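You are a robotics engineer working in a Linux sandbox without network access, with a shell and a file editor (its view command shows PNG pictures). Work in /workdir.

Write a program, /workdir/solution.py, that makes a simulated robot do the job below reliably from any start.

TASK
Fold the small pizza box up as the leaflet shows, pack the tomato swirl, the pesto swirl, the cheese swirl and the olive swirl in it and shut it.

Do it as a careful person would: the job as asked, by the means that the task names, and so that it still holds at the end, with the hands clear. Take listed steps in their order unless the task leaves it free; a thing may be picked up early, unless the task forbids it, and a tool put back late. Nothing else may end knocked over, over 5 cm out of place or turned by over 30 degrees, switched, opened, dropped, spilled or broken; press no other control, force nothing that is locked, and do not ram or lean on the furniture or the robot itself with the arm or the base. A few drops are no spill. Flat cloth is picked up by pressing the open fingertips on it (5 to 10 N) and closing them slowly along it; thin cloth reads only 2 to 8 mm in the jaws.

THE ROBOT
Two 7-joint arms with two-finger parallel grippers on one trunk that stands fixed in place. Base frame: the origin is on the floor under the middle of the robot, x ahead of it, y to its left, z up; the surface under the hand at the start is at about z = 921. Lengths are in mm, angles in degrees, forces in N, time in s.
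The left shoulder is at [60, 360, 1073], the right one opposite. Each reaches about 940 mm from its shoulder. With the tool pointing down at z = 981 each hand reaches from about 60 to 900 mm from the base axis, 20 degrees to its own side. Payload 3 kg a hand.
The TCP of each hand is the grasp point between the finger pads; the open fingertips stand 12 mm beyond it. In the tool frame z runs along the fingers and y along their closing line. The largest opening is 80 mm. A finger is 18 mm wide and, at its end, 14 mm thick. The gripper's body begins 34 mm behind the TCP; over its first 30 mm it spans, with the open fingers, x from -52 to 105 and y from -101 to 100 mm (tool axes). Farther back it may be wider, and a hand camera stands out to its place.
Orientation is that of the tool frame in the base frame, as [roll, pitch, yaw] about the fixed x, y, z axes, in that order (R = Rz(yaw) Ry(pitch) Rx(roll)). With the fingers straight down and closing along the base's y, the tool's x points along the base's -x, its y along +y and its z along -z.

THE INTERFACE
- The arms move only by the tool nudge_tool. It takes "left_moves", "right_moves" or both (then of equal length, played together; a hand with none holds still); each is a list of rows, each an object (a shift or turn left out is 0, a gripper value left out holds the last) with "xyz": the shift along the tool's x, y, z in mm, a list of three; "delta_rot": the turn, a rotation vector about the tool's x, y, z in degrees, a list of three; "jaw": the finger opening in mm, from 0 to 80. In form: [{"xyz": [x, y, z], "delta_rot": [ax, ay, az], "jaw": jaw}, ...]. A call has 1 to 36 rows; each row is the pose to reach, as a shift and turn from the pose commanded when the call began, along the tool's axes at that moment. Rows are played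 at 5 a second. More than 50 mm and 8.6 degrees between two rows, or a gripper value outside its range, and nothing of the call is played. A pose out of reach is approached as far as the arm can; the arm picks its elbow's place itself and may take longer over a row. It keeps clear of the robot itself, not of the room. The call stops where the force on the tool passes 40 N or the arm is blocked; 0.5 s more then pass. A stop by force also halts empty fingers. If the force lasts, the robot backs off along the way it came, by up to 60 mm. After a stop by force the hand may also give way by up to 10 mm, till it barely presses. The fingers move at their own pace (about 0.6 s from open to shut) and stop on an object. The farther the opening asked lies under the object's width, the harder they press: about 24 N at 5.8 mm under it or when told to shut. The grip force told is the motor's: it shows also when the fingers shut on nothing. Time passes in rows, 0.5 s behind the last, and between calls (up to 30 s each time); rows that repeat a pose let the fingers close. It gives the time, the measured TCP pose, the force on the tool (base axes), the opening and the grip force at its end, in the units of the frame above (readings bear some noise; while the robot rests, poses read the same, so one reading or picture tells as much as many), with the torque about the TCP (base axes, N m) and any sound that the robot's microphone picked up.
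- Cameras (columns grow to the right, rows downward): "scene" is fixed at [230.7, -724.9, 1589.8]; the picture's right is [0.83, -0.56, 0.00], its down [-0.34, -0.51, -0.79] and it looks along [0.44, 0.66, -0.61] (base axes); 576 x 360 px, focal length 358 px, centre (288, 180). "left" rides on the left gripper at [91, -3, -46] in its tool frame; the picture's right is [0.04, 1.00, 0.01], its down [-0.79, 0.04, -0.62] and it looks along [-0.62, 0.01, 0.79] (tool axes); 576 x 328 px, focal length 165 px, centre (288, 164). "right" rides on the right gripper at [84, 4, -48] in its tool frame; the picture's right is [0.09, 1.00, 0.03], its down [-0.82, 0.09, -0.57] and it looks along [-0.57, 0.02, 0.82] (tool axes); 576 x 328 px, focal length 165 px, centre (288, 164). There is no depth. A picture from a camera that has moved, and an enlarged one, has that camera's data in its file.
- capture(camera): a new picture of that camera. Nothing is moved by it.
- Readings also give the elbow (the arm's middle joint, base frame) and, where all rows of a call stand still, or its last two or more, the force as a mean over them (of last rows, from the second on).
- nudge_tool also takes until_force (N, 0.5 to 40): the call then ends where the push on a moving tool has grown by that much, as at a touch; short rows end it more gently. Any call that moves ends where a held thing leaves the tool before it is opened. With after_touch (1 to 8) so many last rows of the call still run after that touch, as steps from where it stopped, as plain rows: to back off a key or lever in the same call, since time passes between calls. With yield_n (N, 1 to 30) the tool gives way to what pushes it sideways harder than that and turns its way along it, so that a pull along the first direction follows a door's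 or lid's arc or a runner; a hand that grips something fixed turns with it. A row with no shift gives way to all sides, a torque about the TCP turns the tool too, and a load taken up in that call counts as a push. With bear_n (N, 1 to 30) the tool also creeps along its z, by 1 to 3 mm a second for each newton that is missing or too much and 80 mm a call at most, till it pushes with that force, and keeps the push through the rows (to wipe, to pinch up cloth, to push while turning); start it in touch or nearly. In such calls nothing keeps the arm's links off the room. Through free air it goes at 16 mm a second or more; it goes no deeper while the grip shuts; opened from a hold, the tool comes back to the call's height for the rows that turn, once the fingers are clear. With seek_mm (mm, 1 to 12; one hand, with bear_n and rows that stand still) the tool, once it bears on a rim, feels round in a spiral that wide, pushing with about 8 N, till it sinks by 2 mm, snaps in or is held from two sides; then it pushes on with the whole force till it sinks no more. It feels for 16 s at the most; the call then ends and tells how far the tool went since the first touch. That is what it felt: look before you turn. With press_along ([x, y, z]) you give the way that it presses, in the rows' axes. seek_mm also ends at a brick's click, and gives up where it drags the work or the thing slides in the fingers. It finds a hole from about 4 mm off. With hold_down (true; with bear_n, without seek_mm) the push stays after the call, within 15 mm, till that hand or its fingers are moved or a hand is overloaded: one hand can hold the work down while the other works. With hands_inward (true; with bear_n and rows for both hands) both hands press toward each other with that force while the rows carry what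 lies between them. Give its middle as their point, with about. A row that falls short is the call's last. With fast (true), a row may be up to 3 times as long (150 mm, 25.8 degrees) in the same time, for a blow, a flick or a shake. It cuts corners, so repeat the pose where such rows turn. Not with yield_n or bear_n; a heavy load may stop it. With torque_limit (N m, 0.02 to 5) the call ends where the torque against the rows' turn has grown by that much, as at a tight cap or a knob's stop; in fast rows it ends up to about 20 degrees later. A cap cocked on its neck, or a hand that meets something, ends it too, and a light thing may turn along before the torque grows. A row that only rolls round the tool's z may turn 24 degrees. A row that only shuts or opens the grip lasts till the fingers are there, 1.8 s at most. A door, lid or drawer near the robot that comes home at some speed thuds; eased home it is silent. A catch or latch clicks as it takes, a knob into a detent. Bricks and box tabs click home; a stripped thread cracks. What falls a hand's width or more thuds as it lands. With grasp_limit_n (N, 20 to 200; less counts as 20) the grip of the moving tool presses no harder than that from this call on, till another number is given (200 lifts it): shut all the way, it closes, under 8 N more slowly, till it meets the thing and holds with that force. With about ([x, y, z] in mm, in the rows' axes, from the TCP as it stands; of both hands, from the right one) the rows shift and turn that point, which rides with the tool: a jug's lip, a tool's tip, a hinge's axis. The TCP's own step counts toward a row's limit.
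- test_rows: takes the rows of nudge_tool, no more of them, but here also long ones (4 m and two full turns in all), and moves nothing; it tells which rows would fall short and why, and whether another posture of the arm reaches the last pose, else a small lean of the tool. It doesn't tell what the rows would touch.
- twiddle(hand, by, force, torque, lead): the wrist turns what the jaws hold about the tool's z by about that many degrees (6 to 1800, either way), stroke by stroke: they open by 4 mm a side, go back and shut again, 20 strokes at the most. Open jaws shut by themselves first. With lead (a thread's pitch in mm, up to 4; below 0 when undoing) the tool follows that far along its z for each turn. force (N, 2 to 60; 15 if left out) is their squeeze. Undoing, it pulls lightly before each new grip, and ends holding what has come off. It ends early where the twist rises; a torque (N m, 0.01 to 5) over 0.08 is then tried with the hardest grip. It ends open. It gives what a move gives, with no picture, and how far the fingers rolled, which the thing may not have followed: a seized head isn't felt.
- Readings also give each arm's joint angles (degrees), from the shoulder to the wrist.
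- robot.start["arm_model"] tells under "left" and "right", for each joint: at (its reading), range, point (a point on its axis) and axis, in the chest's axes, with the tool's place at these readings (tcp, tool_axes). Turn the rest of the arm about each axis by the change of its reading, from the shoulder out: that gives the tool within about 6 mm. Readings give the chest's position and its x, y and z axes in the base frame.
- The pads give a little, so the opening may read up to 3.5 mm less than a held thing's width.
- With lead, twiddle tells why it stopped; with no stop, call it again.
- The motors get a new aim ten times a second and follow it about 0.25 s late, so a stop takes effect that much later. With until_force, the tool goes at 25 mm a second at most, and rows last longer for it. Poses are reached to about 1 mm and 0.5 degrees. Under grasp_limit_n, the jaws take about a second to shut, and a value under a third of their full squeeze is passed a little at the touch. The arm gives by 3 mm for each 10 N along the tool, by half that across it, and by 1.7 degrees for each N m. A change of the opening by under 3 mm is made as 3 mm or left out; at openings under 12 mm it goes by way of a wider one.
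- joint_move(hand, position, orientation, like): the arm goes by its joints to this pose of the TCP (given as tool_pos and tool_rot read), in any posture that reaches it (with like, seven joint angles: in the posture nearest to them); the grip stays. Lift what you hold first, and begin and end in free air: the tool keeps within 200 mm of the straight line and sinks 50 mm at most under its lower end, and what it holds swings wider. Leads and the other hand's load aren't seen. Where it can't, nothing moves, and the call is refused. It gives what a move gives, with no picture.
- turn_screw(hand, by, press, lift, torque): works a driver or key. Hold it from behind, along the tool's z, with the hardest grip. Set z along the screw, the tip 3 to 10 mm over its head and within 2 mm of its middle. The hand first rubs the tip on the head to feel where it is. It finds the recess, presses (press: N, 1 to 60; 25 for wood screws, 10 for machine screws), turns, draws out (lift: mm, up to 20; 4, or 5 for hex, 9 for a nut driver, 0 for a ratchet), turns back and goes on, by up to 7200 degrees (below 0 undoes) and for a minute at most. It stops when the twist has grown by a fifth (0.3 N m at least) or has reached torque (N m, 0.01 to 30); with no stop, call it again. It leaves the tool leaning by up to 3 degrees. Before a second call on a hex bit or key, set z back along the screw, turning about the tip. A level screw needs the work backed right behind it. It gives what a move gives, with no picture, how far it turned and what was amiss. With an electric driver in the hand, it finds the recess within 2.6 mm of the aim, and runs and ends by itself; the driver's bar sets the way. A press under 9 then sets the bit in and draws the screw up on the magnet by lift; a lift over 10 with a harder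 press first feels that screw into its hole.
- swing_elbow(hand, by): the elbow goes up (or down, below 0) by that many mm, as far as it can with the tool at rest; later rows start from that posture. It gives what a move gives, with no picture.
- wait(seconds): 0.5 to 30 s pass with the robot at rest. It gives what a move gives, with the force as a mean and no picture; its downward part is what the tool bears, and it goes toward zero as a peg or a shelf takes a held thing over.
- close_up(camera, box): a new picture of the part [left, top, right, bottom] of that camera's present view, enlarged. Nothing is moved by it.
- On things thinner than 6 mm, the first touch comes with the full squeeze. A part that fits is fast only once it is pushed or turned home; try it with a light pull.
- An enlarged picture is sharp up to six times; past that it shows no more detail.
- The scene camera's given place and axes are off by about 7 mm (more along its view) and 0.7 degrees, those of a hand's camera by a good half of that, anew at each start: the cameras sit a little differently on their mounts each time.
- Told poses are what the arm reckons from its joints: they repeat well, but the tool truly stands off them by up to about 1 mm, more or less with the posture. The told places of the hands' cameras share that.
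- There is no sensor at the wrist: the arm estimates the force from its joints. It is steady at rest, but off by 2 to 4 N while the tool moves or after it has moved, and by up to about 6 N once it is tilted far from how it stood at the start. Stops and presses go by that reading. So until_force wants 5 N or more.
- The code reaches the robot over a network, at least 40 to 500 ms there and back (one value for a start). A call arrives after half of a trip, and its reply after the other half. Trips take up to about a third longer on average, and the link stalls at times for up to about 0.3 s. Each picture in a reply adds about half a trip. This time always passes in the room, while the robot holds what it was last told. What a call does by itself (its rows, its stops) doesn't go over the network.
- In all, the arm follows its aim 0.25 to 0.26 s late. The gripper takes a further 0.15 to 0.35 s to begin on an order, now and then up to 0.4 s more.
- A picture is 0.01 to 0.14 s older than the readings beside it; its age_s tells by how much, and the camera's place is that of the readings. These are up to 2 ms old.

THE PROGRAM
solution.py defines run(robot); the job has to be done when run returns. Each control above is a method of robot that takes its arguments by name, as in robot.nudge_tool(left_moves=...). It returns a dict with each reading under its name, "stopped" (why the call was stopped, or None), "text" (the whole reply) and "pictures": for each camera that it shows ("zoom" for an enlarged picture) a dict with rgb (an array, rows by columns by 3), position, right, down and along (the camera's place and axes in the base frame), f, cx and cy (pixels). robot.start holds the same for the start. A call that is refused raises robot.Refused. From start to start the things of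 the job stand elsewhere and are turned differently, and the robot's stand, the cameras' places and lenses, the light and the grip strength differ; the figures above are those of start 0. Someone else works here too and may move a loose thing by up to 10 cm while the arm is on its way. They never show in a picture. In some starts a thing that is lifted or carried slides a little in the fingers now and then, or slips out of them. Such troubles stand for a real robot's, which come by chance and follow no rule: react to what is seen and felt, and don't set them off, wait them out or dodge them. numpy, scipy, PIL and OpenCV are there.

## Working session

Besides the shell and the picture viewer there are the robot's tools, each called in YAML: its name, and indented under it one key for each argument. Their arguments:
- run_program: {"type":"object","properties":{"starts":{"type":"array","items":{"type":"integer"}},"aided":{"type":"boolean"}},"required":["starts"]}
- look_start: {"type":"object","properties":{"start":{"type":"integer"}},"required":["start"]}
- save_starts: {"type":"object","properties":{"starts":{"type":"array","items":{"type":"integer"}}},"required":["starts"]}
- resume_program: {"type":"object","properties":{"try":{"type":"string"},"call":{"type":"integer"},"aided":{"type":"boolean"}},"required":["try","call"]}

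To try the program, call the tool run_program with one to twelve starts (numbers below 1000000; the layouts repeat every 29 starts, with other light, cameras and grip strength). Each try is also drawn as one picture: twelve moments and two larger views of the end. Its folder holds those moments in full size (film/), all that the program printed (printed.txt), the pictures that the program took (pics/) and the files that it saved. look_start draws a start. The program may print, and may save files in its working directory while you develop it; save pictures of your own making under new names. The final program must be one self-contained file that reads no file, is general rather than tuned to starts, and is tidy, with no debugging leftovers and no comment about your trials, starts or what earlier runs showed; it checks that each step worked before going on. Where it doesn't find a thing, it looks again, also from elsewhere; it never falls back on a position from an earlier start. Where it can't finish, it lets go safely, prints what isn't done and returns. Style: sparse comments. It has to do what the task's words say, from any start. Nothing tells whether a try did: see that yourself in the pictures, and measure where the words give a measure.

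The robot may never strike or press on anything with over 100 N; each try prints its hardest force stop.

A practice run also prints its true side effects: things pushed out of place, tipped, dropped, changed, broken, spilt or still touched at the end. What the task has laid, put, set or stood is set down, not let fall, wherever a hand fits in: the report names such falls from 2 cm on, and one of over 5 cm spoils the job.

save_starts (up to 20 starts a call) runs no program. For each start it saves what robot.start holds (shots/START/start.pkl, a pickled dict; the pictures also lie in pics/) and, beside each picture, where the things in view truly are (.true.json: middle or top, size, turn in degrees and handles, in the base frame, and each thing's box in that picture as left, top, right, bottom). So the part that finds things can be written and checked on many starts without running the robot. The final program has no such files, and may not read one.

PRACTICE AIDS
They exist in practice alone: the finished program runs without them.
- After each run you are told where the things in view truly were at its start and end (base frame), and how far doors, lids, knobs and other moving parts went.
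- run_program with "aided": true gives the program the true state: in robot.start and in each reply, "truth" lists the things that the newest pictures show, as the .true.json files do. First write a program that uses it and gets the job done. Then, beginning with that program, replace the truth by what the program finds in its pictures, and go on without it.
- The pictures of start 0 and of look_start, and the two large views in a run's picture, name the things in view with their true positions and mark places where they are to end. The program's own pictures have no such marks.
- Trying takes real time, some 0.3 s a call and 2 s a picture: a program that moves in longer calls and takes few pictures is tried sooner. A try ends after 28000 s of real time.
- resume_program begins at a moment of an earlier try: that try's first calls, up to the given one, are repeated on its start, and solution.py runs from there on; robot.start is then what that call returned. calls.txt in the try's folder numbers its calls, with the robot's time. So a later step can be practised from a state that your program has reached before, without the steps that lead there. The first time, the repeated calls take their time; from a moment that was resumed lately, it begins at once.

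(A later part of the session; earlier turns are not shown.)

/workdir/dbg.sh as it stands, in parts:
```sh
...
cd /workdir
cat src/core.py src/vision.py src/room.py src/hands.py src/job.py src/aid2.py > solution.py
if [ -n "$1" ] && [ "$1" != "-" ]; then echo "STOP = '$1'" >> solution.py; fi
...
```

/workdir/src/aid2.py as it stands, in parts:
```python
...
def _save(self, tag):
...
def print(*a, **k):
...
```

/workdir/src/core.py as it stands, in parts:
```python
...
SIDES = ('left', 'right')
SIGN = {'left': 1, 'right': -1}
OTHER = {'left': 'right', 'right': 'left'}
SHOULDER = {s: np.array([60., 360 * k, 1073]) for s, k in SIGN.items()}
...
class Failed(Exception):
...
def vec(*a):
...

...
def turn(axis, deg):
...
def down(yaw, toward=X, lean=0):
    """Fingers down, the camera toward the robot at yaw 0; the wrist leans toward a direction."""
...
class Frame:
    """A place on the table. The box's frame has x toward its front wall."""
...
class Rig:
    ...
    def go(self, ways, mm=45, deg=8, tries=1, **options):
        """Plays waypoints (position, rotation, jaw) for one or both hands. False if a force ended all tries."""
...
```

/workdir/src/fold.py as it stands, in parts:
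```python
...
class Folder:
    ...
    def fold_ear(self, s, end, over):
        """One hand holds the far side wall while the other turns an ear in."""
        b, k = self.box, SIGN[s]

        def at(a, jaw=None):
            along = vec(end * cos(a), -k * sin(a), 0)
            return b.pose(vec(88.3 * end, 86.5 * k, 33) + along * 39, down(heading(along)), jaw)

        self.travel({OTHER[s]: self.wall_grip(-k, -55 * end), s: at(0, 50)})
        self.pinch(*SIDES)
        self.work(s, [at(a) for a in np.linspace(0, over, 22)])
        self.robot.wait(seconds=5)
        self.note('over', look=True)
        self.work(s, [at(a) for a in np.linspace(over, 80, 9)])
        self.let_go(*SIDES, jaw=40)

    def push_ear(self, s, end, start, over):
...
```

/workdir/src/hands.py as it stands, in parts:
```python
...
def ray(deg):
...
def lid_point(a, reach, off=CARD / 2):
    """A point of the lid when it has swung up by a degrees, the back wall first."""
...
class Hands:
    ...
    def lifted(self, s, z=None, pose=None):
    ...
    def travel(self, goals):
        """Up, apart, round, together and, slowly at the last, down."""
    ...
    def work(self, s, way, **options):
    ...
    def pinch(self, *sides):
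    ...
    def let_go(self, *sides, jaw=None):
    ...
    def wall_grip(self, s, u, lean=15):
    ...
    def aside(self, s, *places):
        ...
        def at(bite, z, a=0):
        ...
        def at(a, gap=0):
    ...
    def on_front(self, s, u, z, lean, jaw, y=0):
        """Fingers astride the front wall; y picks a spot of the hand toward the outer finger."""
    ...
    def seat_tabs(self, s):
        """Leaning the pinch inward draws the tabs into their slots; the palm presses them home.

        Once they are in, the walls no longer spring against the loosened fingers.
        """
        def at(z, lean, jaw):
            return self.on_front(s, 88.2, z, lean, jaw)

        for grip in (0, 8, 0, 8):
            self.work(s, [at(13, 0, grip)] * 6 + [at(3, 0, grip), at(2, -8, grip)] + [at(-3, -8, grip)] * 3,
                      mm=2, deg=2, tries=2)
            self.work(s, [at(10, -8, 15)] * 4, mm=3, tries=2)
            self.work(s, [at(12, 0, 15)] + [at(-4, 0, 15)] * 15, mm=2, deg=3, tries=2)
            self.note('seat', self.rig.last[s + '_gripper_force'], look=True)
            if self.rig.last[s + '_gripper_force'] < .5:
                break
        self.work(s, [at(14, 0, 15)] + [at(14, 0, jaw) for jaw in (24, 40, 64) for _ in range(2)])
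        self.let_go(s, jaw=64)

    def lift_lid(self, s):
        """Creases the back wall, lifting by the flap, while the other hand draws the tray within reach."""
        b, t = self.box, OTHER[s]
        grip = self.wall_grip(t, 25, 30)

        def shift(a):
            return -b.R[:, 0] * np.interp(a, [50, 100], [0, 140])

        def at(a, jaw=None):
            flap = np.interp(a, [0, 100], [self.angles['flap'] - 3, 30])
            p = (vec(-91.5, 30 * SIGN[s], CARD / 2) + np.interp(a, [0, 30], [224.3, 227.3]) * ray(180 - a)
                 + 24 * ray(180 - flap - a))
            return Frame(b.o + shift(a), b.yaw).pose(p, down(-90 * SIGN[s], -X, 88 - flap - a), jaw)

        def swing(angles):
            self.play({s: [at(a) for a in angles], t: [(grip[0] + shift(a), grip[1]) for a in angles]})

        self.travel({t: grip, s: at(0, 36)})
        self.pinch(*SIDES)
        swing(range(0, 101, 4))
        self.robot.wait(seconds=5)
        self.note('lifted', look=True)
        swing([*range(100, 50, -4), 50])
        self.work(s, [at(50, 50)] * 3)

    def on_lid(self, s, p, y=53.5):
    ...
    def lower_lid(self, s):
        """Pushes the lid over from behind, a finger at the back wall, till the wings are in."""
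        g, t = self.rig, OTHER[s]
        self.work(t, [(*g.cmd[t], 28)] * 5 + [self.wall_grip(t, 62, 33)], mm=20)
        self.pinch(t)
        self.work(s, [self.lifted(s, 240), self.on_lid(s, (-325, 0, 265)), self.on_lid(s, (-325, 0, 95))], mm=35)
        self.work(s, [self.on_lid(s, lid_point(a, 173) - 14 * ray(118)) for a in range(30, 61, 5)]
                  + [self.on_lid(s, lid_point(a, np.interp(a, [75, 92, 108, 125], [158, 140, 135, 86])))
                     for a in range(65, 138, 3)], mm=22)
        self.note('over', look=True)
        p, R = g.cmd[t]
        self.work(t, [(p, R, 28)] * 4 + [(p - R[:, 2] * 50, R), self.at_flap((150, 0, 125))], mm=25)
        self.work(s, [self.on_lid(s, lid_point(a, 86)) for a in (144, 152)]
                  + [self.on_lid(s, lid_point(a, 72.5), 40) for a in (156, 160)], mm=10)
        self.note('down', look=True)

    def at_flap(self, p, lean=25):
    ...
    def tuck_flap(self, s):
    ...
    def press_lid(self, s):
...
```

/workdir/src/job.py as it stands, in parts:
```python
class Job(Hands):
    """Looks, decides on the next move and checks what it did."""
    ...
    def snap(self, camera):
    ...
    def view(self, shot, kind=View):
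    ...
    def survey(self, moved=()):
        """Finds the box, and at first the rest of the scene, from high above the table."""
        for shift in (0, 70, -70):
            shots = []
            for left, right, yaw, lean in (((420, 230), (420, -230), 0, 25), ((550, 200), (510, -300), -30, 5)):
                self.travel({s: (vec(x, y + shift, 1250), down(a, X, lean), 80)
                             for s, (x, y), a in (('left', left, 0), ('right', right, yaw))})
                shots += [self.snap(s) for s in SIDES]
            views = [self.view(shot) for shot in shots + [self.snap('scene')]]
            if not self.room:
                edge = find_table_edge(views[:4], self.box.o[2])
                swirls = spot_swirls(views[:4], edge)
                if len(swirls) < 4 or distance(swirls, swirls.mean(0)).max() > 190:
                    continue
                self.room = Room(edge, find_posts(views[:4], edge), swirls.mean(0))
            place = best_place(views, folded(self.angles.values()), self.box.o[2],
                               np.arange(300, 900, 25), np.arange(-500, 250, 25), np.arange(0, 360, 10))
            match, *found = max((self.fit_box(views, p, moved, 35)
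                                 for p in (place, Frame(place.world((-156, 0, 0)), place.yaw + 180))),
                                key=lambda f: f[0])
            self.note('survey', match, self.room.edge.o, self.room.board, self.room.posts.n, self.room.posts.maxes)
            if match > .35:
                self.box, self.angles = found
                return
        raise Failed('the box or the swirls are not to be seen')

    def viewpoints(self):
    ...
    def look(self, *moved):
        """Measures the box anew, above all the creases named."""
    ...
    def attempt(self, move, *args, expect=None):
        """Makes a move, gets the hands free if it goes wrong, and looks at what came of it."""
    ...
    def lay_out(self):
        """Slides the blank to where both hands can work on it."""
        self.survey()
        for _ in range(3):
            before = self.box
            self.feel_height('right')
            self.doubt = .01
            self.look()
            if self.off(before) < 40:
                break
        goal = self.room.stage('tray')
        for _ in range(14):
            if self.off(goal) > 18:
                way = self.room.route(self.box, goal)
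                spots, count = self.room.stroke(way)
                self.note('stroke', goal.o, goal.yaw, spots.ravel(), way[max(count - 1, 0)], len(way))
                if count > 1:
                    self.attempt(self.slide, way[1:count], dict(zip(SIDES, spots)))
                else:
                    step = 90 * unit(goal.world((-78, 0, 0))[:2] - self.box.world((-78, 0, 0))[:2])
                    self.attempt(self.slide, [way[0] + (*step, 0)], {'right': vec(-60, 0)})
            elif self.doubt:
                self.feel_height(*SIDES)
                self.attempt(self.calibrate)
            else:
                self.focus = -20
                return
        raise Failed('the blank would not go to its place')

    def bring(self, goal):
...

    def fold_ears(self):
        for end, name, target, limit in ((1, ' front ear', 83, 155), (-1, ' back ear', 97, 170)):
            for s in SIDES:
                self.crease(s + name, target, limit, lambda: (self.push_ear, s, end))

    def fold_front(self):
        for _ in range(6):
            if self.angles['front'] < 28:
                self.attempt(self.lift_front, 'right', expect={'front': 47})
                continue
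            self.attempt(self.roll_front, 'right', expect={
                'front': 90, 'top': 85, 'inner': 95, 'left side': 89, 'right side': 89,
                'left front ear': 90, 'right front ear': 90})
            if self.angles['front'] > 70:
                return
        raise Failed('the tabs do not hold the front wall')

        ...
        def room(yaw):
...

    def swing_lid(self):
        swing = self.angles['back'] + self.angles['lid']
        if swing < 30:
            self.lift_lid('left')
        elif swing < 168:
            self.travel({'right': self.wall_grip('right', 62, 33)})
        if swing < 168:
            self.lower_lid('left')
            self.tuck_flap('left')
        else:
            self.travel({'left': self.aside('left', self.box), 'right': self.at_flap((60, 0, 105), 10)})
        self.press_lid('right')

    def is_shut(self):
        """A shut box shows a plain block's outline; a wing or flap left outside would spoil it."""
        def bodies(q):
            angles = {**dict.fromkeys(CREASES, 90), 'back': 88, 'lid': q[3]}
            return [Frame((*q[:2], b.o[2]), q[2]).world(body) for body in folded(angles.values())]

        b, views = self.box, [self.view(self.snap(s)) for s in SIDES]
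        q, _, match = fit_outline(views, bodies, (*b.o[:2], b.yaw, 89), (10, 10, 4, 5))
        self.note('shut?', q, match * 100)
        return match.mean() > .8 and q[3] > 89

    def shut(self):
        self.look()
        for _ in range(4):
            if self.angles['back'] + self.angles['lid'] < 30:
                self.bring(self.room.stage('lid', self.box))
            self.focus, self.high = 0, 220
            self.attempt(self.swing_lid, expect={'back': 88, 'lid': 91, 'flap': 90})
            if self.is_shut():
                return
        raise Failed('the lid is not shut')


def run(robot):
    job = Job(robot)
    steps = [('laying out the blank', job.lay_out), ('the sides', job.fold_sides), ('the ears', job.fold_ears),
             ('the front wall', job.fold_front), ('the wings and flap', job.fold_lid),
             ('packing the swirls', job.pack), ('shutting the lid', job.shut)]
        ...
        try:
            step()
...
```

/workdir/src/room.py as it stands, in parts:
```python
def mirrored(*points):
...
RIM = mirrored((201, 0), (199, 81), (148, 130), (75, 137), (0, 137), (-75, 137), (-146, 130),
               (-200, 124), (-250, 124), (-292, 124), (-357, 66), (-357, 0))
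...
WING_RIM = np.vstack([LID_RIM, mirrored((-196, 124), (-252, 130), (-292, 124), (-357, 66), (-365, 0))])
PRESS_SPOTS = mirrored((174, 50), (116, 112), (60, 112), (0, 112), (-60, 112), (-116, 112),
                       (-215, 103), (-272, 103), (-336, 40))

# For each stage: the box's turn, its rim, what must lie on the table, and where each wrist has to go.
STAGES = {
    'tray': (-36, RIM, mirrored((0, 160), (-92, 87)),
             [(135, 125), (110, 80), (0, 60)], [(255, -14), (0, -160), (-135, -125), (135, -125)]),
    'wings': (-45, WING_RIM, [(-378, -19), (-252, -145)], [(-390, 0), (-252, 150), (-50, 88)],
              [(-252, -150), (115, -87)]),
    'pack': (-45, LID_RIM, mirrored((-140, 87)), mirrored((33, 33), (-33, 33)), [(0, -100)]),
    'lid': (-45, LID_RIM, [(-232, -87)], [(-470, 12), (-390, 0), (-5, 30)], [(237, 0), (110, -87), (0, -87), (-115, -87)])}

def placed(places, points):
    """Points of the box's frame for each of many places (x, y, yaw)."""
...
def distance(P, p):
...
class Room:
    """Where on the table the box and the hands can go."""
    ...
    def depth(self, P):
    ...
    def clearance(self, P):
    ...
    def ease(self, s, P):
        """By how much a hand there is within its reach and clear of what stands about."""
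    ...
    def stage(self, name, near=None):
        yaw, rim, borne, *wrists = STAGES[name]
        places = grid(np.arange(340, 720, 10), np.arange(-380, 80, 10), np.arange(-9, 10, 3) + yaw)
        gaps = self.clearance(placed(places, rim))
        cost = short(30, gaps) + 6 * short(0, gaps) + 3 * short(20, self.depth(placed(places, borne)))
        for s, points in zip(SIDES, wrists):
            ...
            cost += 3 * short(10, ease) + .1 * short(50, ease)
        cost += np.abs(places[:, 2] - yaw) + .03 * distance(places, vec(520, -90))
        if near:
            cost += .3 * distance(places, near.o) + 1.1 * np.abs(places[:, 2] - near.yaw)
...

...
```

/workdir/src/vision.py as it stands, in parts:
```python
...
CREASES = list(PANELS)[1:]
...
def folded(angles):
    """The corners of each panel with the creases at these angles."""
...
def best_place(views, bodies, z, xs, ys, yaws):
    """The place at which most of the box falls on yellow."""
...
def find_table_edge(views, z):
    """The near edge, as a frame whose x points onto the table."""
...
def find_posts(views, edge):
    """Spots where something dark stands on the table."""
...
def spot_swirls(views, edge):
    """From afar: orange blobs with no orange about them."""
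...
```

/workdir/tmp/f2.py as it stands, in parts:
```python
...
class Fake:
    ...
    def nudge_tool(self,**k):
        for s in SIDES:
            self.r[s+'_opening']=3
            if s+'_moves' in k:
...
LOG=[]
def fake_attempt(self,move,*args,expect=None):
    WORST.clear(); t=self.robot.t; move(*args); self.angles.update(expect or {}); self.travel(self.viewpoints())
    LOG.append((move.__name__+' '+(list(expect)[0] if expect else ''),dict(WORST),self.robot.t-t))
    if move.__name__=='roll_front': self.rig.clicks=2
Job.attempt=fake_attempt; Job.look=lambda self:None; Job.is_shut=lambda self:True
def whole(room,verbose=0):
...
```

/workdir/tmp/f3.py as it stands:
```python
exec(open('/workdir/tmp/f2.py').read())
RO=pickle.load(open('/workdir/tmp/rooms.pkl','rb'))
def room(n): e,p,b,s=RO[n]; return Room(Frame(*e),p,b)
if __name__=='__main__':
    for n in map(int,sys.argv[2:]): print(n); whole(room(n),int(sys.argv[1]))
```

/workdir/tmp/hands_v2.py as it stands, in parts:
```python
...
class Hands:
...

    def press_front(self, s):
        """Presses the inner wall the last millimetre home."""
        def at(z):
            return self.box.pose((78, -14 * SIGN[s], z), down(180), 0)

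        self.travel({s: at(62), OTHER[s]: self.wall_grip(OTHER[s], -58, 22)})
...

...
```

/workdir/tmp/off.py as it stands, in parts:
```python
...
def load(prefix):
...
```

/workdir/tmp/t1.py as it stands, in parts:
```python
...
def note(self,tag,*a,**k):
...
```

```bash
cd /workdir
python3 - <<'E'
s=open('src/hands.py').read()
a=s.index("        for grip in (0, 8, 0, 8):"); b=s.index("            self.note('seat'")
s=s[:a]+'''        for grip, z in ((0, 4), (8, -3)) * 2:
            self.work(s, [at(13, 0, grip)] * 6 + [at(5, 0, grip), at(4, -8, grip)] + [at(z, -8, grip)] * 3,
                      mm=2, deg=2, tries=2)
            self.work(s, [at(10, -8, 15)] * 4, mm=3, tries=2)
            self.work(s, [at(12, 0, 15)] + [at(-3, 0, 15)] * 15, mm=2, deg=3, tries=2)
'''+s[b:]
s=s.replace('''    def lift_lid(self, s):''','''    def press_front(self, s):
        self.travel({s: self.on_front(s, 86, 14, 0, 40), OTHER[s]: self.aside(OTHER[s], self.box)})
        self.seat_tabs(s)

    def lift_lid(self, s):''')
s=s.replace('''        self.work(s, [at(50, 50)] * 3)
''','''        self.let_go(*SIDES, jaw=40)
''')
s=s.replace('''        self.work(t, [(*g.cmd[t], 28)] * 5 + [self.wall_grip(t, 62, 33)], mm=20)
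        self.pinch(t)
        self.work(s, [self.lifted(s, 240), self.on_lid(s, (-325, 0, 265)), self.on_lid(s, (-325, 0, 95))], mm=35)
        self.work(s, [self.on_lid(s, lid_point(a, 173) - 14 * ray(118)) for a in range(30, 61, 5)]
''','''        self.travel({t: self.wall_grip(t, 62, 33), s: self.on_lid(s, (-325, 0, 75))})
        self.pinch(t)
        self.work(s, [self.on_lid(s, lid_point(a, 170) - 14 * ray(118)) for a in range(25, 61, 5)]
''')
open('src/hands.py','w').write(s)

s=open('src/job.py').read()
a=s.index("        for shift in (0, 70, -70):"); b=s.index("            place = best_place(views, folded(self.angles.values())")
s=s[:a]+'''        for shift in (0, 70, -70):
            shots = []
            for x, ys, yaw in ((420, (230, -230), 0), (450, (160, -420), 70), (660, (160, -420), 110)):
                self.travel({s: (vec(x, y + shift, 1250), turn(Z, -yaw * SIGN[s]) @ down(0, X, 25), 80)
                             for s, y in zip(SIDES, ys)})
                shots += [self.snap(s) for s in SIDES]
            views = [self.view(shot) for shot in shots + [self.snap('scene')]]
            if not self.room:
                edge = find_table_edge(views[:-1], self.box.o[2])
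                swirls = spot_swirls(views[:-1], edge)
                if len(swirls) < (3 if shift else 4) or distance(swirls, swirls.mean(0)).max() > 190:
                    continue
                self.room = Room(edge, find_posts(views[:-1], edge), swirls.mean(0))
'''+s[b:]
s=s.replace('''            self.attempt(self.roll_front, 'right', expect={
                'front': 90, 'top': 85, 'inner': 95, 'left side': 89, 'right side': 89,
                'left front ear': 90, 'right front ear': 90})
            if self.angles['front'] > 70:
                return
''','''            move = self.press_front if self.angles['front'] > 70 else self.roll_front
            upright = dict.fromkeys(
                ('front', 'top', 'inner', 'left side', 'right side', 'left front ear', 'right front ear'), 89)
            if self.attempt(move, 'right', expect=upright) and self.angles['front'] > 70:
                self.angles.update(upright)
                return
''')
a=s.index("    def swing_lid(self):"); b=s.index("    def is_shut")
s=s[:a]+'''    def close_lid(self):
        if self.angles['back'] + self.angles['lid'] < 168:
            self.lower_lid('left')
            self.tuck_flap('left')
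        else:
            self.travel({'left': self.aside('left', self.box), 'right': self.at_flap((60, 0, 105), 10)})
        self.press_lid('right')

'''+s[b:]
a=s.index("    def shut(self):"); b=s.index("def run(robot)")
s=s[:a]+'''    def shut(self):
        self.look()
        for _ in range(6):
            if self.angles['back'] + self.angles['lid'] < 22:
                self.bring(self.room.stage('lid', self.box))
                self.focus, self.high = -60, 250
                self.attempt(self.lift_lid, 'left', expect={'back': 33})
                continue
            self.focus = 0
            self.attempt(self.close_lid, expect={'back': 88, 'lid': 91, 'flap': 90})
            if self.is_shut():
                return
        raise Failed('the lid is not shut')


'''+s[b:]
s=s.replace('''    def fold_ears(self):
''','''    def fold_ears(self):
        self.bring(self.room.stage('ears', self.box))
''')
s=s.replace("self.room.stage('tray')","self.room.stage('sides')")
open('src/job.py','w').write(s)
E
sed -i "s/stage('tray')/stage('sides')/" tmp/f2.py; grep -n "def lift_lid" -A 28 src/hands.py
```

```text
282:    def lift_lid(self, s):
283-        """Creases the back wall, lifting by the flap, while the other hand draws the tray within reach."""
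284-        b, t = self.box, OTHER[s]
285-        grip = self.wall_grip(t, 25, 30)
286-
287-        def shift(a):
288-            return -b.R[:, 0] * np.interp(a, [50, 100], [0, 140])
289-
290-        def at(a, jaw=None):
291-            flap = np.interp(a, [0, 100], [self.angles['flap'] - 3, 30])
292-            p = (vec(-91.5, 30 * SIGN[s], CARD / 2) + np.interp(a, [0, 30], [224.3, 227.3]) * ray(180 - a)
293-                 + 24 * ray(180 - flap - a))
294-            return Frame(b.o + shift(a), b.yaw).pose(p, down(-90 * SIGN[s], -X, 88 - flap - a), jaw)
295-
296-        def swing(angles):
297-            self.play({s: [at(a) for a in angles], t: [(grip[0] + shift(a), grip[1]) for a in angles]})
298-
299-        self.travel({t: grip, s: at(0, 36)})
300-        self.pinch(*SIDES)
301-        swing(range(0, 101, 4))
302-        self.robot.wait(seconds=5)
303-        self.note('lifted', look=True)
304-        swing([*range(100, 50, -4), 50])
305-        self.let_go(*SIDES, jaw=40)
306-
307-    def on_lid(self, s, p, y=53.5):
308-        R = down(-90 * SIGN[s], -X, 28)
309-        return self.box.pose(p + Y * 12 * SIGN[s], R, 80, (0, np.sign(R[0, 1]) * y, 12))
310-
```

```bash
cd /workdir && python3 - <<'E'
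s=open('src/hands.py').read()
s=s.replace('''        self.let_go(*SIDES, jaw=40)
''','''        self.work(s, [at(50, 50)] * 3)
        self.let_go(t, jaw=28)
''')
open('src/hands.py','w').write(s)
s=open('src/job.py').read()
s=s.replace("self.focus, self.high = -60, 250","self.focus, self.high = -60, 220")
s=s.replace("""            self.focus = 0
            self.attempt(self.close_lid""","""            self.focus, self.high = 0, max(220, np.vstack(folded(self.angles.values()))[:, 2].max() + 45)
            self.attempt(self.close_lid""")
open('src/job.py','w').write(s)
s=open('src/room.py').read()
s=s.replace("""    'tray': (-36, RIM, mirrored((0, 160), (-92, 87)),
             [(135, 125), (110, 80), (0, 60)], [(255, -14), (0, -160), (-135, -125), (135, -125)]),
""","""    'sides': (-36, np.vstack([RIM, mirrored((0, 165))]), mirrored((0, 160), (-92, 87)),
              [(0, 175), (0, 20)], [(0, -175), (0, -20)]),
    'ears': (-36, EAR_RIM, mirrored((-92, 87)), [(143, 165), (110, 80), (-175, 0)],
             [(255, -14), (-143, -170), (143, -170)]),
""")
s=s.replace("""PRESS_SPOTS =""","""EAR_RIM = np.vstack([WING_RIM, mirrored((215, 0), (199, 81), (145, 125), (-145, 125))])
PRESS_SPOTS =""")
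open('src/room.py','w').write(s)
E
cat > tmp/f5.py <<'E'
exec(open('/workdir/tmp/f2.py').read())
RO=pickle.load(open('/workdir/tmp/rooms.pkl','rb'))
for n in range(29):
    e,p,b,s=RO[n]; r=Room(Frame(*e),p,b); g=None; out=[]
    for name in ('sides','ears'):
        h=r.stage(name,g); yaw,rim,borne,*w=STAGES[name]; P=vec(*h.o[:2],h.yaw)[None]
        out.append('%s c%.0f d%.0f e%.0f/%.0f'%(P[0],r.clearance(placed(P,rim)).min(),r.depth(placed(P,borne)).min(),*[r.ease(s,placed(P,x)).min() for s,x in zip(SIDES,w)])+(' off %.0f'%(distance(g.o,h.o)+3*abs(g.yaw-h.yaw)) if g else '')); g=h
    print(n,*out,sep=' | ')
E
python3 tmp/f5.py
```

```text
0 | [520. -90. -36.] c77 d91 e118/125 | [500. -50. -36.] c88 d67 e14/18 off 45
1 | [520. -90. -36.] c40 d164 e118/125 | [490. -70. -36.] c56 d132 e13/53 off 36
2 | [510. -90. -36.] c32 d136 e126/115 | [490. -70. -36.] c65 d115 e13/64 off 28
3 | [520. -90. -36.] c115 d22 e118/125 | [510. -20. -36.] c116 d20 e19/88 off 71
4 | [510. -90. -36.] c32 d34 e126/115 | [500. -60. -36.] c58 d21 e9/78 off 32
5 | [520. -90. -36.] c88 d74 e118/125 | [490. -30. -36.] c100 d49 e33/10 off 67
6 | [ 510. -100.  -36.] c30 d188 e98/112 | [480. -90. -36.] c45 d158 e11/43 off 32
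7 | [520. -90. -36.] c67 d115 e118/125 | [470. -30. -36.] c90 d69 e50/11 off 78
8 | [520. -90. -36.] c109 d33 e118/125 | [510. -40. -36.] c112 d27 e10/45 off 51
9 | [ 480. -120.  -36.] c31 d120 e126/77 | [ 470. -100.  -36.] c68 d108 e14/29 off 22
10 | [520. -90. -36.] c45 d158 e118/125 | [490. -70. -36.] c59 d129 e13/40 off 36
11 | [520. -90. -36.] c92 d61 e118/125 | [490. -70. -36.] c107 d31 e13/64 off 36
12 | [520. -90. -36.] c38 d177 e98/123 | [500. -40. -36.] c45 d163 e14/13 off 54
13 | [520. -90. -36.] c49 d152 e118/125 | [490. -70. -36.] c63 d124 e13/41 off 36
14 | [520. -90. -36.] c31 d135 e118/122 | [500.  20. -36.] c63 d126 e46/12 off 112
15 | [520. -90. -36.] c54 d137 e118/125 | [490. -70. -36.] c69 d107 e13/53 off 36
16 | [ 500. -110.  -36.] c30 d94 e120/99 | [480. -90. -36.] c83 d74 e11/43 off 28
17 | [ 520. -110.  -36.] c33 d89 e105/118 | [480. -90. -36.] c76 d47 e11/43 off 45
18 | [510. -90. -36.] c30 d184 e126/105 | [490. -60. -36.] c42 d160 e18/11 off 36
19 | [ 480. -210.  -36.] c31 d115 e58/62 | [ 460. -110.  -36.] c28 d97 e17/14 off 102
20 | [ 450. -250.  -36.] c30 d93 e43/34 | [ 410. -110.  -45.] c22 d40 e33/9 off 173
21 | [520. -90. -36.] c50 d143 e118/125 | [490. -70. -36.] c67 d111 e13/41 off 36
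22 | [ 510. -150.  -36.] c32 d131 e84/99 | [480. -90. -36.] c47 d97 e11/43 off 67
23 | [520. -90. -36.] c88 d72 e118/125 | [490. -70. -36.] c102 d42 e13/64 off 36
24 | [520. -90. -36.] c58 d108 e118/125 | [490.   0. -36.] c82 d87 e46/11 off 95
25 | [520. -90. -36.] c87 d74 e118/125 | [490. -70. -36.] c101 d45 e13/40 off 36
26 | [520. -90. -36.] c62 d121 e118/125 | [490. -70. -36.] c77 d91 e13/64 off 36
27 | [520. -90. -36.] c51 d146 e118/125 | [490. -70. -36.] c65 d117 e13/24 off 36
28 | [520. -90. -36.] c55 d136 e118/125 | [490. -70. -36.] c70 d106 e13/45 off 36
```

```bash
cd /workdir && sed -i "s/\[(143, 165), (110, 80), (-175, 0)\]/[(143, 150), (110, 80), (-175, 0)]/" src/room.py && sed -i "s/goal = self.room.stage('sides')/goal = self.room.stage('sides', self.room.stage('ears'))/" src/job.py && sed -i "s/room.stage('sides')/room.stage('sides',room.stage('ears'))/; s/self.angles.update(expect or {}); self.travel(self.viewpoints())/self.angles.update(expect or {}); self.travel(self.viewpoints())/; s/    if move.__name__=='roll_front': self.rig.clicks=2/    return True/; s/self.r\[s+'_opening'\]=3/self.r[s+'_opening']=3; self.r[s+'_gripper_force']=0/" tmp/f2.py && sed -i "s/g=None; out/g=r.stage('ears'); out/" tmp/f5.py && python3 tmp/f5.py | awk '{print}' | grep -v "off [0-9]$\|off 1[0-8]$"; python3 tmp/f3.py 0 20 19 22 26 3 14
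```

```text
19 | [ 430. -190.  -36.] c32 d66 e104/14 off 109 | [ 460. -110.  -36.] c28 d97 e17/14 off 85
20 | [ 430. -240.  -36.] c30 d72 e62/13 off 159 | [ 410. -110.  -45.] c22 d40 e34/9 off 159
22 | [ 440. -130.  -36.] c31 d60 e145/36 off 82 | [ 450. -100.  -36.] c76 d68 e31/15 off 32
20
    push_ear left front ear arm 6 
    push_ear right back ear arm 9 
    fold_over flap arm 27 
    lift_lid back reach 729 
19
    push_ear left front ear arm 14 
    push_ear right back ear arm 21 
    roll_front front arm 17 
    fold_over flap arm 22 
    lift_lid back reach 727 
22
    push_ear left front ear arm 14 
    push_ear right back ear arm 22 
    roll_front front arm 19 
    fold_over flap arm 23 
    lift_lid back reach 725 
26
    push_ear left front ear arm 8 
    push_ear right back ear arm 12 
    roll_front front arm 25 
    lift_lid back reach 710 
    close_lid back reach 706 
3
    push_ear left front ear arm -0 
    push_ear right back ear arm -10 
    tilt left wing arm 19 
    close_lid back reach 706 
14
    push_ear left front ear arm -1 j7 159 
    push_ear right back ear arm -11 
    tilt left wing arm 10 
    carry  arm 16 
    lift_lid back arm 15 
```

```bash
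cd /workdir && DETAIL=20 python3 tmp/f3.py 0 14 | cut -c1-200
```

```text
14
       ['play', 'work', 'push_ear', 'fake_attempt'] ['left'] 25 26 gap -1 spheres -1 [2, 10] [602.  78. 964.] [401.  24. 965.]
       ['play', 'work', 'push_ear', 'fake_attempt'] ['left'] 0 14 gap -1 spheres -1 [2, 10] [602.  78. 964.] [401.  24. 965.]
       ['play', 'work', 'push_ear', 'fake_attempt'] ['right'] 25 30 gap -11 spheres -11 [2, 10] [599.  96. 965.] [398.  42. 964.]
       ['play', 'work', 'push_ear', 'fake_attempt'] ['right'] 3 14 gap -11 spheres -11 [2, 10] [599.  96. 965.] [399.  41. 964.]
       ['play', 'work', 'tilt', 'fake_attempt'] ['right'] 13 14 gap 10 spheres 91 [0, 12] [473. 242. 927.] [ 402.  138. 1101.]
       ['play', 'work', 'tilt', 'fake_attempt'] ['right'] 0 9 gap 10 spheres 91 [0, 12] [473. 242. 927.] [ 402.  138. 1101.]
       ['fly', 'travel', 'fake_attempt', 'bring'] ['left', 'right'] 20 22 gap 16 spheres 32 [0, 11] [ 553.  240. 1111.] [ 428.  115. 1111.]
       ['fly', 'travel', 'lift_lid', 'fake_attempt'] ['left', 'right'] 0 22 gap 15 spheres 33 [0, 11] [ 553.  240. 1153.] [ 428.  115. 1153.]
    push_ear left front ear arm -1 j7 159 
    push_ear right back ear arm -11 
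    tilt left wing arm 10 
    carry  arm 16 
    lift_lid back arm 15 
```

```bash
cd /workdir && python3 - <<'E'
s=open('src/room.py').read()
s=s.replace("# For each stage: the box's turn, its rim, what must lie on the table, and where each wrist has to go.","# For each stage: the box's turn against the left arm, its rim, what must lie on the table, where each wrist goes.")
s=s.replace("'sides': (-36,","'sides': (11,").replace("'ears': (-36,","'ears': (11,").replace("'wings': (-45,","'wings': (0,").replace("'pack': (-45,","'pack': (0,").replace("'lid': (-45,","'lid': (2,")
s=s.replace("""np.arange(-9, 10, 3) + yaw)
        gaps = self.clearance(placed(places, rim))
        cost = short""","""np.arange(-9, 10, 3))
        cost = np.abs(places[:, 2]) + places[:, 2] ** 2 / 6 + .03 * distance(places, vec(520, -90))
        places[:, 2] += yaw + np.degrees(np.arctan2(*(places - SHOULDER['left']).T[1::-1]))
        gaps = self.clearance(placed(places, rim))
        cost += short""")
s=s.replace("""        cost += np.abs(places[:, 2] - yaw) + .03 * distance(places, vec(520, -90))
""","")
open('src/room.py','w').write(s)
E
cat > tmp/f6.py <<'E'
exec(open('/workdir/tmp/f2.py').read())
RO=pickle.load(open('/workdir/tmp/rooms.pkl','rb'))
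_st=Room.stage; ST=[]
def st(r,name,near=None):
    h=_st(r,name,near); yaw,rim,borne,*w=STAGES[name]; P=vec(*h.o[:2],h.yaw)[None]
    m=[r.clearance(placed(P,rim)).min(),r.depth(placed(P,borne)).min(),*[r.ease(s,placed(P,x)).min() for s,x in zip(SIDES,w)]]
    if min(m)<3: ST.append('%s %s c%.0f d%.0f e%.0f/%.0f'%(name,P[0],*m))
    return h
Room.stage=st
def one(n):
    import io,contextlib
    e,p,b,s=RO[n]; ST.clear()
    with contextlib.redirect_stdout(io.StringIO()): whole(Room(Frame(*e),p,b))
    W={}
    for k,w,t in LOG: k=k.split()[0]+('W' if 'wing' in k else 'F' if 'flap' in k else ''); W[k]=min(W.get(k,99),w['arm'])
    return '%d '%n+' '.join('%s %.0f'%x for x in W.items() if x[1]<25)+' | reach %.0f near %.0f j7 %.0f | '%(max(-w['reach'] for k,w,t in LOG),min(w['near'] for k,w,t in LOG),max(-w['j7'] for k,w,t in LOG))+'; '.join(ST)
from multiprocessing import Pool
with Pool(4) as p: print('\n'.join(p.map(one,list(map(int,sys.argv[1:])) or range(29))))
E
nproc; time python3 tmp/f6.py
```

```text
2
0 push_ear 10 roll_front 21 fold_overF 16 | reach 706 near 290 j7 147 | 
1 push_ear 10 roll_front 22 | reach 713 near 286 j7 147 | 
2 push_ear 10 roll_front 22 | reach 712 near 288 j7 147 | 
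3 push_ear 10 roll_front 18 fold_overF 15 | reach 706 near 318 j7 146 | 
4 push_ear 9 roll_front 17 | reach 725 near 290 j7 146 | wings [ 650. -150.  -50.] c3 d20 e10/119
5 push_ear 10 roll_front 18 fold_overF 21 | reach 725 near 290 j7 146 | lid [ 610. -100.  -29.] c82 d48 e10/-18
6 push_ear 10 roll_front 24 | reach 694 near 261 j7 152 | 
7 push_ear 10 roll_front 19 fold_overF 21 | reach 715 near 290 j7 146 | lid [640. -60. -43.] c44 d141 e5/-6
8 push_ear 10 roll_front 19 fold_overF 15 | reach 715 near 303 j7 146 | lid [640. -60. -43.] c86 d62 e5/-6
9 push_ear 10 | reach 713 near 283 j7 148 | 
10 push_ear 10 roll_front 22 | reach 706 near 285 j7 147 | 
11 push_ear 10 roll_front 21 fold_overF 15 | reach 720 near 290 j7 147 | 
12 push_ear 10 roll_front 23 | reach 721 near 266 j7 151 | 
13 push_ear 10 roll_front 22 | reach 710 near 285 j7 147 | 
14 push_ear 11 roll_front 22 fold_overF 21 | reach 729 near 280 j7 147 | 
15 push_ear 10 roll_front 22 | reach 709 near 288 j7 147 | 
16 push_ear 10 roll_front 23 | reach 713 near 289 j7 147 | 
17 push_ear 10 roll_front 21 fold_overF 19 | reach 725 near 290 j7 147 | 
18 push_ear 10 | reach 705 near 289 j7 148 | lid [ 560. -150.  -53.] c44 d139 e4/-12
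19 push_ear 10 roll_front 23 | reach 725 near 265 j7 147 | 
20 push_ear 6 | reach 727 near 263 j7 153 | 
21 push_ear 10 roll_front 22 | reach 708 near 290 j7 147 | 
22 push_ear 9 roll_front 22 | reach 721 near 285 j7 147 | 
23 push_ear 10 roll_front 22 fold_overF 20 | reach 720 near 290 j7 147 | 
24 push_ear 10 roll_front 19 fold_overF 22 | reach 726 near 290 j7 147 | lid [650. -60. -42.] c43 d146 e13/-21
25 push_ear 10 roll_front 22 fold_overF 21 | reach 706 near 290 j7 147 | 
26 push_ear 10 roll_front 22 | reach 713 near 290 j7 147 | 
27 push_ear 10 roll_front 22 | reach 706 near 290 j7 147 | 
28 push_ear 10 roll_front 22 | reach 705 near 290 j7 147 | 
real	0m52.522s
user	1m42.167s
sys	0m1.364s
```

```bash
cd /workdir && grep -h "out of reach" runs/093*/log.txt runs/079*/log.txt | grep -v "row 1$" | sed -E 's/ +/ /g' | cut -c1-170 | sort | uniq | grep -v "joint 2, 4" | head; for s in 2946 2945 2933 2940; do grep -B1 ">> swing_lid" runs/093_start$s/log.txt | head -1 | cut -c1-60; done; sed -i "s/self.presser((-190, 0), X, 8)/self.presser((-190, 0), X, 16)/" src/job.py; python3 tmp/f6.py 0 3 8; cat > tmp/f7.py <<'E'
exec(open('/workdir/tmp/f2.py').read())
for x,y,yaw in eval(sys.argv[1]):
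    j=Job(Fake()); j.box=Frame((x,y,921),yaw); j.angles.update(dict.fromkeys(CREASES,90),back=0,lid=0,flap=72); j.high=220; j.travel(j.viewpoints()); WORST.clear(); j.lift_lid('left'); print({k:round(v) for k,v in WORST.items()})
E
```

```text
289 ! None right hand out of reach, approached as far as the arm can: row 22 (row 22: the arm would meet the other arm; short by 3.0 mm and 0.0 degrees)
300 ! None right hand out of reach, approached as far as the arm can: row 20 (row 20: the arm would meet the other arm; short by 3.0 mm and 4.0 degrees)
465 1016  SEEN 0.97 [ 567.6 -170.5  915.4] -45.5 true-est [ 
396 862  SEEN 0.99 [ 610.  -120.2  931.9] -44.9 true-est [ 0
402 1034  SEEN 0.95 [ 597.5 -100.7  921.3] -48.7 true-est [ 
446 1099  SEEN 0.99 [639.3 -50.5 919.7] -48.0 true-est [ 0.2
0 push_ear 10 roll_front 21 | reach 706 near 290 j7 147 | 
3 push_ear 10 roll_front 18 | reach 706 near 318 j7 146 | 
8 push_ear 10 roll_front 19 | reach 715 near 303 j7 146 | lid [640. -60. -43.] c86 d62 e5/-6
```

```bash
cd /workdir && python3 tmp/f7.py "[(567.6,-170.5,-45.5),(610,-120,-44.9),(597.5,-100.7,-48.7),(639,-50,-48),(500,-210,-41.6)]"; ./dbg.sh -
```

```text
{'hand': 42, 'arm': 49, 'reach': -712, 'j7': -77, 'low': 948, 'tip': 935, 'near': 406}
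{'hand': 42, 'arm': 47, 'reach': -710, 'j7': -73, 'low': 948, 'tip': 935, 'near': 408}
{'hand': 42, 'arm': 45, 'reach': -691, 'j7': -69, 'low': 948, 'tip': 935, 'near': 394}
{'hand': 42, 'arm': 37, 'reach': -693, 'j7': -75, 'low': 948, 'tip': 935, 'near': 409}
{'hand': 42, 'arm': 49, 'reach': -693, 'j7': -85, 'low': 948, 'tip': 935, 'near': 330}
```

```bash
cd /workdir && sed -i "s/(-390, 0), (-5, 30)\]/(-390, 0), (10, 30)]/" src/room.py && python3 tmp/f6.py | cut -d'|' -f2,3 | paste - - | cut -c1-220; ./dbg.sh -
```

```text
 reach 706 near 290 j7 147 | 	 reach 713 near 286 j7 147 | 
 reach 712 near 288 j7 147 | 	 reach 706 near 318 j7 146 | 
 reach 713 near 290 j7 146 | wings [ 650. -150.  -50.] c3 d20 e10/119	 reach 725 near 290 j7 146 | lid [ 610. -100.  -29.] c82 d48 e10/-18
 reach 694 near 261 j7 152 | 	 reach 715 near 290 j7 146 | lid [640. -60. -43.] c44 d141 e5/-6
 reach 715 near 303 j7 146 | lid [640. -60. -43.] c86 d62 e5/-6	 reach 713 near 283 j7 148 | 
 reach 706 near 285 j7 147 | 	 reach 714 near 290 j7 147 | 
 reach 713 near 267 j7 151 | 	 reach 710 near 285 j7 147 | 
 reach 710 near 280 j7 147 | 	 reach 709 near 288 j7 147 | 
 reach 713 near 289 j7 147 | 	 reach 712 near 290 j7 147 | 
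 reach 705 near 289 j7 148 | lid [ 560. -150.  -53.] c44 d139 e4/-12	 reach 713 near 265 j7 147 | 
 reach 713 near 263 j7 153 | 	 reach 708 near 290 j7 147 | 
 reach 715 near 285 j7 147 | 	 reach 714 near 290 j7 147 | 
 reach 726 near 290 j7 147 | lid [650. -60. -42.] c43 d146 e13/-21	 reach 706 near 290 j7 147 | 
 reach 713 near 290 j7 147 | 	 reach 706 near 290 j7 147 | 
 reach 705 near 290 j7 147 | 	
```

```bash
cd /workdir && cat > tmp/x10.py <<'E'

def run(robot):
    self = Job(robot); _save(self, 'a')
    try: self.survey()
    finally: _save(self, 'b')
E
EXTRA=tmp/x10.py ./dbg.sh -
```

```text
(no output)
```

run_program:
  starts: [2935,2955,2940]
  aided: true

```text
start 2935: the program ran to its end; ended at 10 s after 10 calls; force stops 0; side effects: none; picture: runs/097_start2935/film.png
truly, at the start (base frame, mm): small pizza box middle [543.0, -342.0, 933.0], turned -36.0 degrees; tomato swirl middle [493.0, 261.0, 957.0], turned 113.0 degrees; small pizza box inside top [544.0, -341.0, 935.0], turned -36.0 degrees; pesto swirl middle [629.0, 225.0, 957.0], turned -148.0 degrees; cheese swirl middle [589.0, 292.0, 957.0], turned -141.0 degrees; olive swirl middle [574.0, 162.0, 957.0], turned -171.0 degrees; small serving board middle [581.0, 247.0, 938.0], turned 42.0 degrees; small pizza box back wall middle [612.0, -248.0, 933.0], turned to -0.0 degrees (shut 90.0, open 0.0); small pizza box left back ear middle [521.0, -182.0, 933.0], turned to 0.0 degrees (shut 90.0, open 0.0); small pizza box left side middle [452.0, -276.0, 933.0], turned to 0.0 degrees (shut 90.0, open 0.0); box leaflet middle [866.0, 200.0, 1064.0], turned -84.0 degrees; small pizza box lid middle [678.0, -157.0, 933.0], turned to 0.0 degrees (shut 90.0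, open 0.0); small pizza box left lid wing middle [598.0, -94.0, 933.0], turned to 0.0 degrees (shut 90.0, open 0.0); small pizza box right back ear middle [702.0, -314.0, 933.0], turned to 0.0 degrees (shut 90.0, open 0.0); small pizza box right side middle [634.0, -409.0, 933.0], turned to 0.0 degrees (shut 90.0, open 0.0); small pizza box front wall middle [474.0, -437.0, 933.0], turned to -0.0 degrees (shut 90.0, open 0.0)
truly, at the end (base frame, mm): small pizza box middle [543.0, -342.0, 933.0], turned -36.0 degrees; tomato swirl middle [493.0, 261.0, 957.0], turned 113.0 degrees; small pizza box inside top [544.0, -341.0, 935.0], turned -36.0 degrees; pesto swirl middle [629.0, 225.0, 957.0], turned -148.0 degrees; cheese swirl middle [589.0, 292.0, 957.0], turned -141.0 degrees; olive swirl middle [574.0, 162.0, 957.0], turned -171.0 degrees; pop-up socket tower middle [675.0, -558.0, 996.0], slid to 160.0 (shut 0.0, open -6.0); box leaflet middle [866.0, 200.0, 1064.0], turned -84.0 degrees; small pizza box right side middle [634.0, -409.0, 933.0], turned to 0.0 degrees (shut 90.0, open 0.0); small serving board middle [581.0, 247.0, 938.0], turned 42.0 degrees; small pizza box right back ear middle [702.0, -314.0, 933.0], turned to 0.0 degrees (shut 90.0, open 0.0); small pizza box right front ear middle [564.0, -503.0, 933.0], turned to -0.0 degrees (shut 90.0, open 0.0); small pizza box back wall middle [612.0, -248.0, 933.0], turned to -0.0 degrees (shut 90.0, open 0.0); small pizza box front wall middle [474.0, -437.0, 933.0], turned to -0.0 degrees (shut 90.0, open 0.0); small pizza box wall top middle [457.0, -461.0, 933.0], turned to -0.0 degrees (shut 90.0, open 0.0); small pizza box inner wall middle [440.0, -484.0, 933.0], turned to -0.0 degrees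 (shut 90.0, open 0.0)
truly, parts that move: small pizza box back wall turns from 90 (shut) to 0 (open) degrees: -0 at the start, -0 to -0 on the way, -0 at the end; small pizza box left back ear turns from 90 (shut) to 0 (open) degrees: 0 at the start, 0 to 0 on the way, 0 at the end; small pizza box left side turns from 90 (shut) to 0 (open) degrees: 0 at the start, 0 to 0 on the way, 0 at the end; small pizza box lid turns from 90 (shut) to 0 (open) degrees: 0 at the start, 0 to 0 on the way, 0 at the end; small pizza box left lid wing turns from 90 (shut) to 0 (open) degrees: 0 at the start, 0 to 0 on the way, 0 at the end; small pizza box right back ear turns from 90 (shut) to 0 (open) degrees: 0 at the start, 0 to 0 on the way, 0 at the end; small pizza box right side turns from 90 (shut) to 0 (open) degrees: 0 at the start, 0 to 0 on the way, 0 at the end; small pizza box front wall turns from 90 (shut) to 0 (open) degrees: -0 at the start, -0 to -0 on the way, -0 at the end

start 2955: the program ran to its end; ended at 26 s after 20 calls; force stops 0; side effects: none; picture: runs/097_start2955/film.png
truly, at the start (base frame, mm): small pizza box middle [706.0, -223.0, 919.0], turned 60.0 degrees; tomato swirl middle [759.0, 195.0, 940.0], turned -152.0 degrees; small pizza box inside top [704.0, -223.0, 920.0], turned 60.0 degrees; pesto swirl middle [742.0, 267.0, 940.0], turned -112.0 degrees; cheese swirl middle [852.0, 218.0, 940.0], turned -30.0 degrees; olive swirl middle [851.0, 287.0, 940.0], turned -65.0 degrees; small pizza box left back ear middle [549.0, -263.0, 919.0], turned to 0.0 degrees (shut 90.0, open 0.0); small pizza box back wall middle [604.0, -165.0, 919.0], turned to -0.0 degrees (shut 90.0, open 0.0); small pizza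 box left side middle [650.0, -321.0, 919.0], turned to 0.0 degrees (shut 90.0, open 0.0); small pizza box left lid wing middle [453.0, -197.0, 919.0], turned to 0.0 degrees (shut 90.0, open 0.0); small pizza box lid middle [506.0, -110.0, 919.0], turned to 0.0 degrees (shut 90.0, open 0.0); small pizza box right back ear middle [660.0, -68.0, 919.0], turned to 0.0 degrees (shut 90.0, open 0.0); small pizza box right side middle [761.0, -126.0, 919.0], turned to 0.0 degrees (shut 90.0, open 0.0); small pizza box left front ear middle [752.0, -379.0, 919.0], turned to -0.0 degrees (shut 90.0, open 0.0); small pizza box front wall middle [808.0, -281.0, 919.0], turned to -0.0 degrees (shut 90.0, open 0.0); small pizza box right lid wing middle [554.0, -20.0, 919.0], turned to 0.0 degrees (shut 90.0, open 0.0)
truly, at the end (base frame, mm): small pizza box middle [706.0, -223.0, 919.0], turned 60.0 degrees; tomato swirl middle [759.0, 195.0, 940.0], turned -152.0 degrees; small pizza box inside top [704.0, -223.0, 920.0], turned 60.0 degrees; pesto swirl middle [742.0, 267.0, 940.0], turned -112.0 degrees; cheese swirl middle [852.0, 218.0, 940.0], turned -30.0 degrees; olive swirl middle [851.0, 287.0, 940.0], turned -65.0 degrees; small pizza box left side middle [650.0, -321.0, 919.0], turned to 0.0 degrees (shut 90.0, open 0.0); pop-up socket tower middle [760.0, -522.0, 982.0], slid to 160.0 (shut 0.0, open -6.0); small pizza box left front ear middle [752.0, -379.0, 919.0], turned to -0.0 degrees (shut 90.0, open 0.0); small serving board middle [785.0, 254.0, 923.0], turned -82.0 degrees; small pizza box left back ear middle [549.0, -263.0, 919.0], turned to 0.0 degrees (shut 90.0, open 0.0); small pizza box front wall middle [808.0, -281.0, 919.0], turned to -0.0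 degrees (shut 90.0, open 0.0); small pizza box wall top middle [833.0, -296.0, 919.0], turned to -0.0 degrees (shut 90.0, open 0.0); small pizza box back wall middle [604.0, -165.0, 919.0], turned to -0.0 degrees (shut 90.0, open 0.0); small pizza box inner wall middle [858.0, -310.0, 919.0], turned to -0.0 degrees (shut 90.0, open 0.0); small pizza box right side middle [761.0, -126.0, 919.0], turned to 0.0 degrees (shut 90.0, open 0.0)
truly, parts that move: small pizza box left back ear turns from 90 (shut) to 0 (open) degrees: 0 at the start, 0 to 0 on the way, 0 at the end; small pizza box back wall turns from 90 (shut) to 0 (open) degrees: -0 at the start, -0 to -0 on the way, -0 at the end; small pizza box left side turns from 90 (shut) to 0 (open) degrees: 0 at the start, 0 to 0 on the way, 0 at the end; small pizza box left lid wing turns from 90 (shut) to 0 (open) degrees: 0 at the start, 0 to 0 on the way, 0 at the end; small pizza box lid turns from 90 (shut) to 0 (open) degrees: 0 at the start, 0 to 0 on the way, 0 at the end; small pizza box right back ear turns from 90 (shut) to 0 (open) degrees: 0 at the start, 0 to 0 on the way, 0 at the end; small pizza box right side turns from 90 (shut) to 0 (open) degrees: 0 at the start, 0 to 0 on the way, 0 at the end; small pizza box left front ear turns from 90 (shut) to 0 (open) degrees: -0 at the start, -0 to -0 on the way, -0 at the end

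start 2940: the program ran to its end; ended at 13 s after 10 calls; force stops 0; side effects: bm plunger tipped; bm plunger on the floor; picture: runs/097_start2940/film.png
truly, at the start (base frame, mm): small pizza box middle [706.0, -202.0, 921.0], turned 121.0 degrees; tomato swirl middle [776.0, 222.0, 943.0], turned -111.0 degrees; small pizza box inside top [704.0, -203.0, 922.0], turned 121.0 degrees; pesto swirl middle [858.0, 227.0, 943.0], turned 54.0 degrees; cheese swirl middle [846.0, 320.0, 943.0], turned -61.0 degrees; olive swirl middle [720.0, 280.0, 943.0], turned 130.0 degrees; small pizza box right back ear middle [548.0, -166.0, 921.0], turned to 0.0 degrees (shut 90.0, open 0.0); small pizza box right lid wing middle [454.0, -235.0, 921.0], turned to 0.0 degrees (shut 90.0, open 0.0); small pizza box back wall middle [606.0, -262.0, 921.0], turned to -0.0 degrees (shut 90.0, open 0.0); small pizza box right side middle [648.0, -106.0, 921.0], turned to 0.0 degrees (shut 90.0, open 0.0); small pizza box lid middle [510.0, -320.0, 921.0], turned to 0.0 degrees (shut 90.0, open 0.0); small serving board middle [798.0, 269.0, 926.0], turned -75.0 degrees; small pizza box lid flap middle [418.0, -376.0, 921.0], turned to 0.0 degrees (shut 90.0, open 0.0); small pizza box left back ear middle [664.0, -358.0, 921.0], turned to 0.0 degrees (shut 90.0, open 0.0); small pizza box left lid wing middle [560.0, -409.0, 921.0], turned to 0.0 degrees (shut 90.0, open 0.0); small pizza box right front ear middle [749.0, -45.0, 921.0], turned to -0.0 degrees (shut 90.0, open 0.0)
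truly, at the end (base frame, mm): small pizza box middle [706.0, -202.0, 921.0], turned 121.0 degrees; tomato swirl middle [776.0, 222.0, 943.0], turned -111.0 degrees; small pizza box inside top [704.0, -203.0, 922.0], turned 121.0 degrees; pesto swirl middle [858.0, 227.0, 943.0], turned 54.0 degrees; cheese swirl middle [846.0, 320.0, 943.0], turned -61.0 degrees; olive swirl middle [720.0, 280.0, 943.0], turned 130.0 degrees; pop-up socket tower middle [768.0, -529.0, 984.0], slid to 160.0 (shut 0.0, open -6.0); small pizza box left back ear middle [664.0, -358.0, 921.0], turned to 0.0 degrees (shut 90.0, open 0.0); small pizza box left lid wing middle [560.0, -409.0, 921.0], turned to 0.0 degrees (shut 90.0, open 0.0); small pizza box left side middle [764.0, -298.0, 921.0], turned to 0.0 degrees (shut 90.0, open 0.0); small pizza box back wall middle [606.0, -262.0, 921.0], turned to -0.0 degrees (shut 90.0, open 0.0); small serving board middle [798.0, 269.0, 926.0], turned -75.0 degrees; small pizza box lid middle [510.0, -320.0, 921.0], turned to 0.0 degrees (shut 90.0, open 0.0); small pizza box right front ear middle [749.0, -45.0, 921.0], turned to -0.0 degrees (shut 90.0, open 0.0); small pizza box lid flap middle [418.0, -376.0, 921.0], turned to 0.0 degrees (shut 90.0, open 0.0); small pizza box right side middle [648.0, -106.0, 921.0], turned to 0.0 degrees (shut 90.0, open 0.0)
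truly, parts that move: small pizza box right back ear turns from 90 (shut) to 0 (open) degrees: 0 at the start, 0 to 0 on the way, 0 at the end; small pizza box right lid wing turns from 90 (shut) to 0 (open) degrees: 0 at the start, 0 to 0 on the way, 0 at the end; small pizza box back wall turns from 90 (shut) to 0 (open) degrees: -0 at the start, -0 to -0 on the way, -0 at the end; small pizza box right side turns from 90 (shut) to 0 (open) degrees: 0 at the start, 0 to 0 on the way, 0 at the end; small pizza box lid turns from 90 (shut) to 0 (open) degrees: 0 at the start, 0 to 0 on the way, 0 at the end; small pizza box lid flap turns from 90 (shut) to 0 (open) degrees: 0 at the start, 0 to 0 on the way, 0 at the end; small pizza box left back ear turns from 90 (shut) to 0 (open) degrees: 0 at the start, 0 to 0 on the way, 0 at the end; small pizza box left lid wing turns from 90 (shut) to 0 (open) degrees: 0 at the start, 0 to 0 on the way, 0 at the end
```

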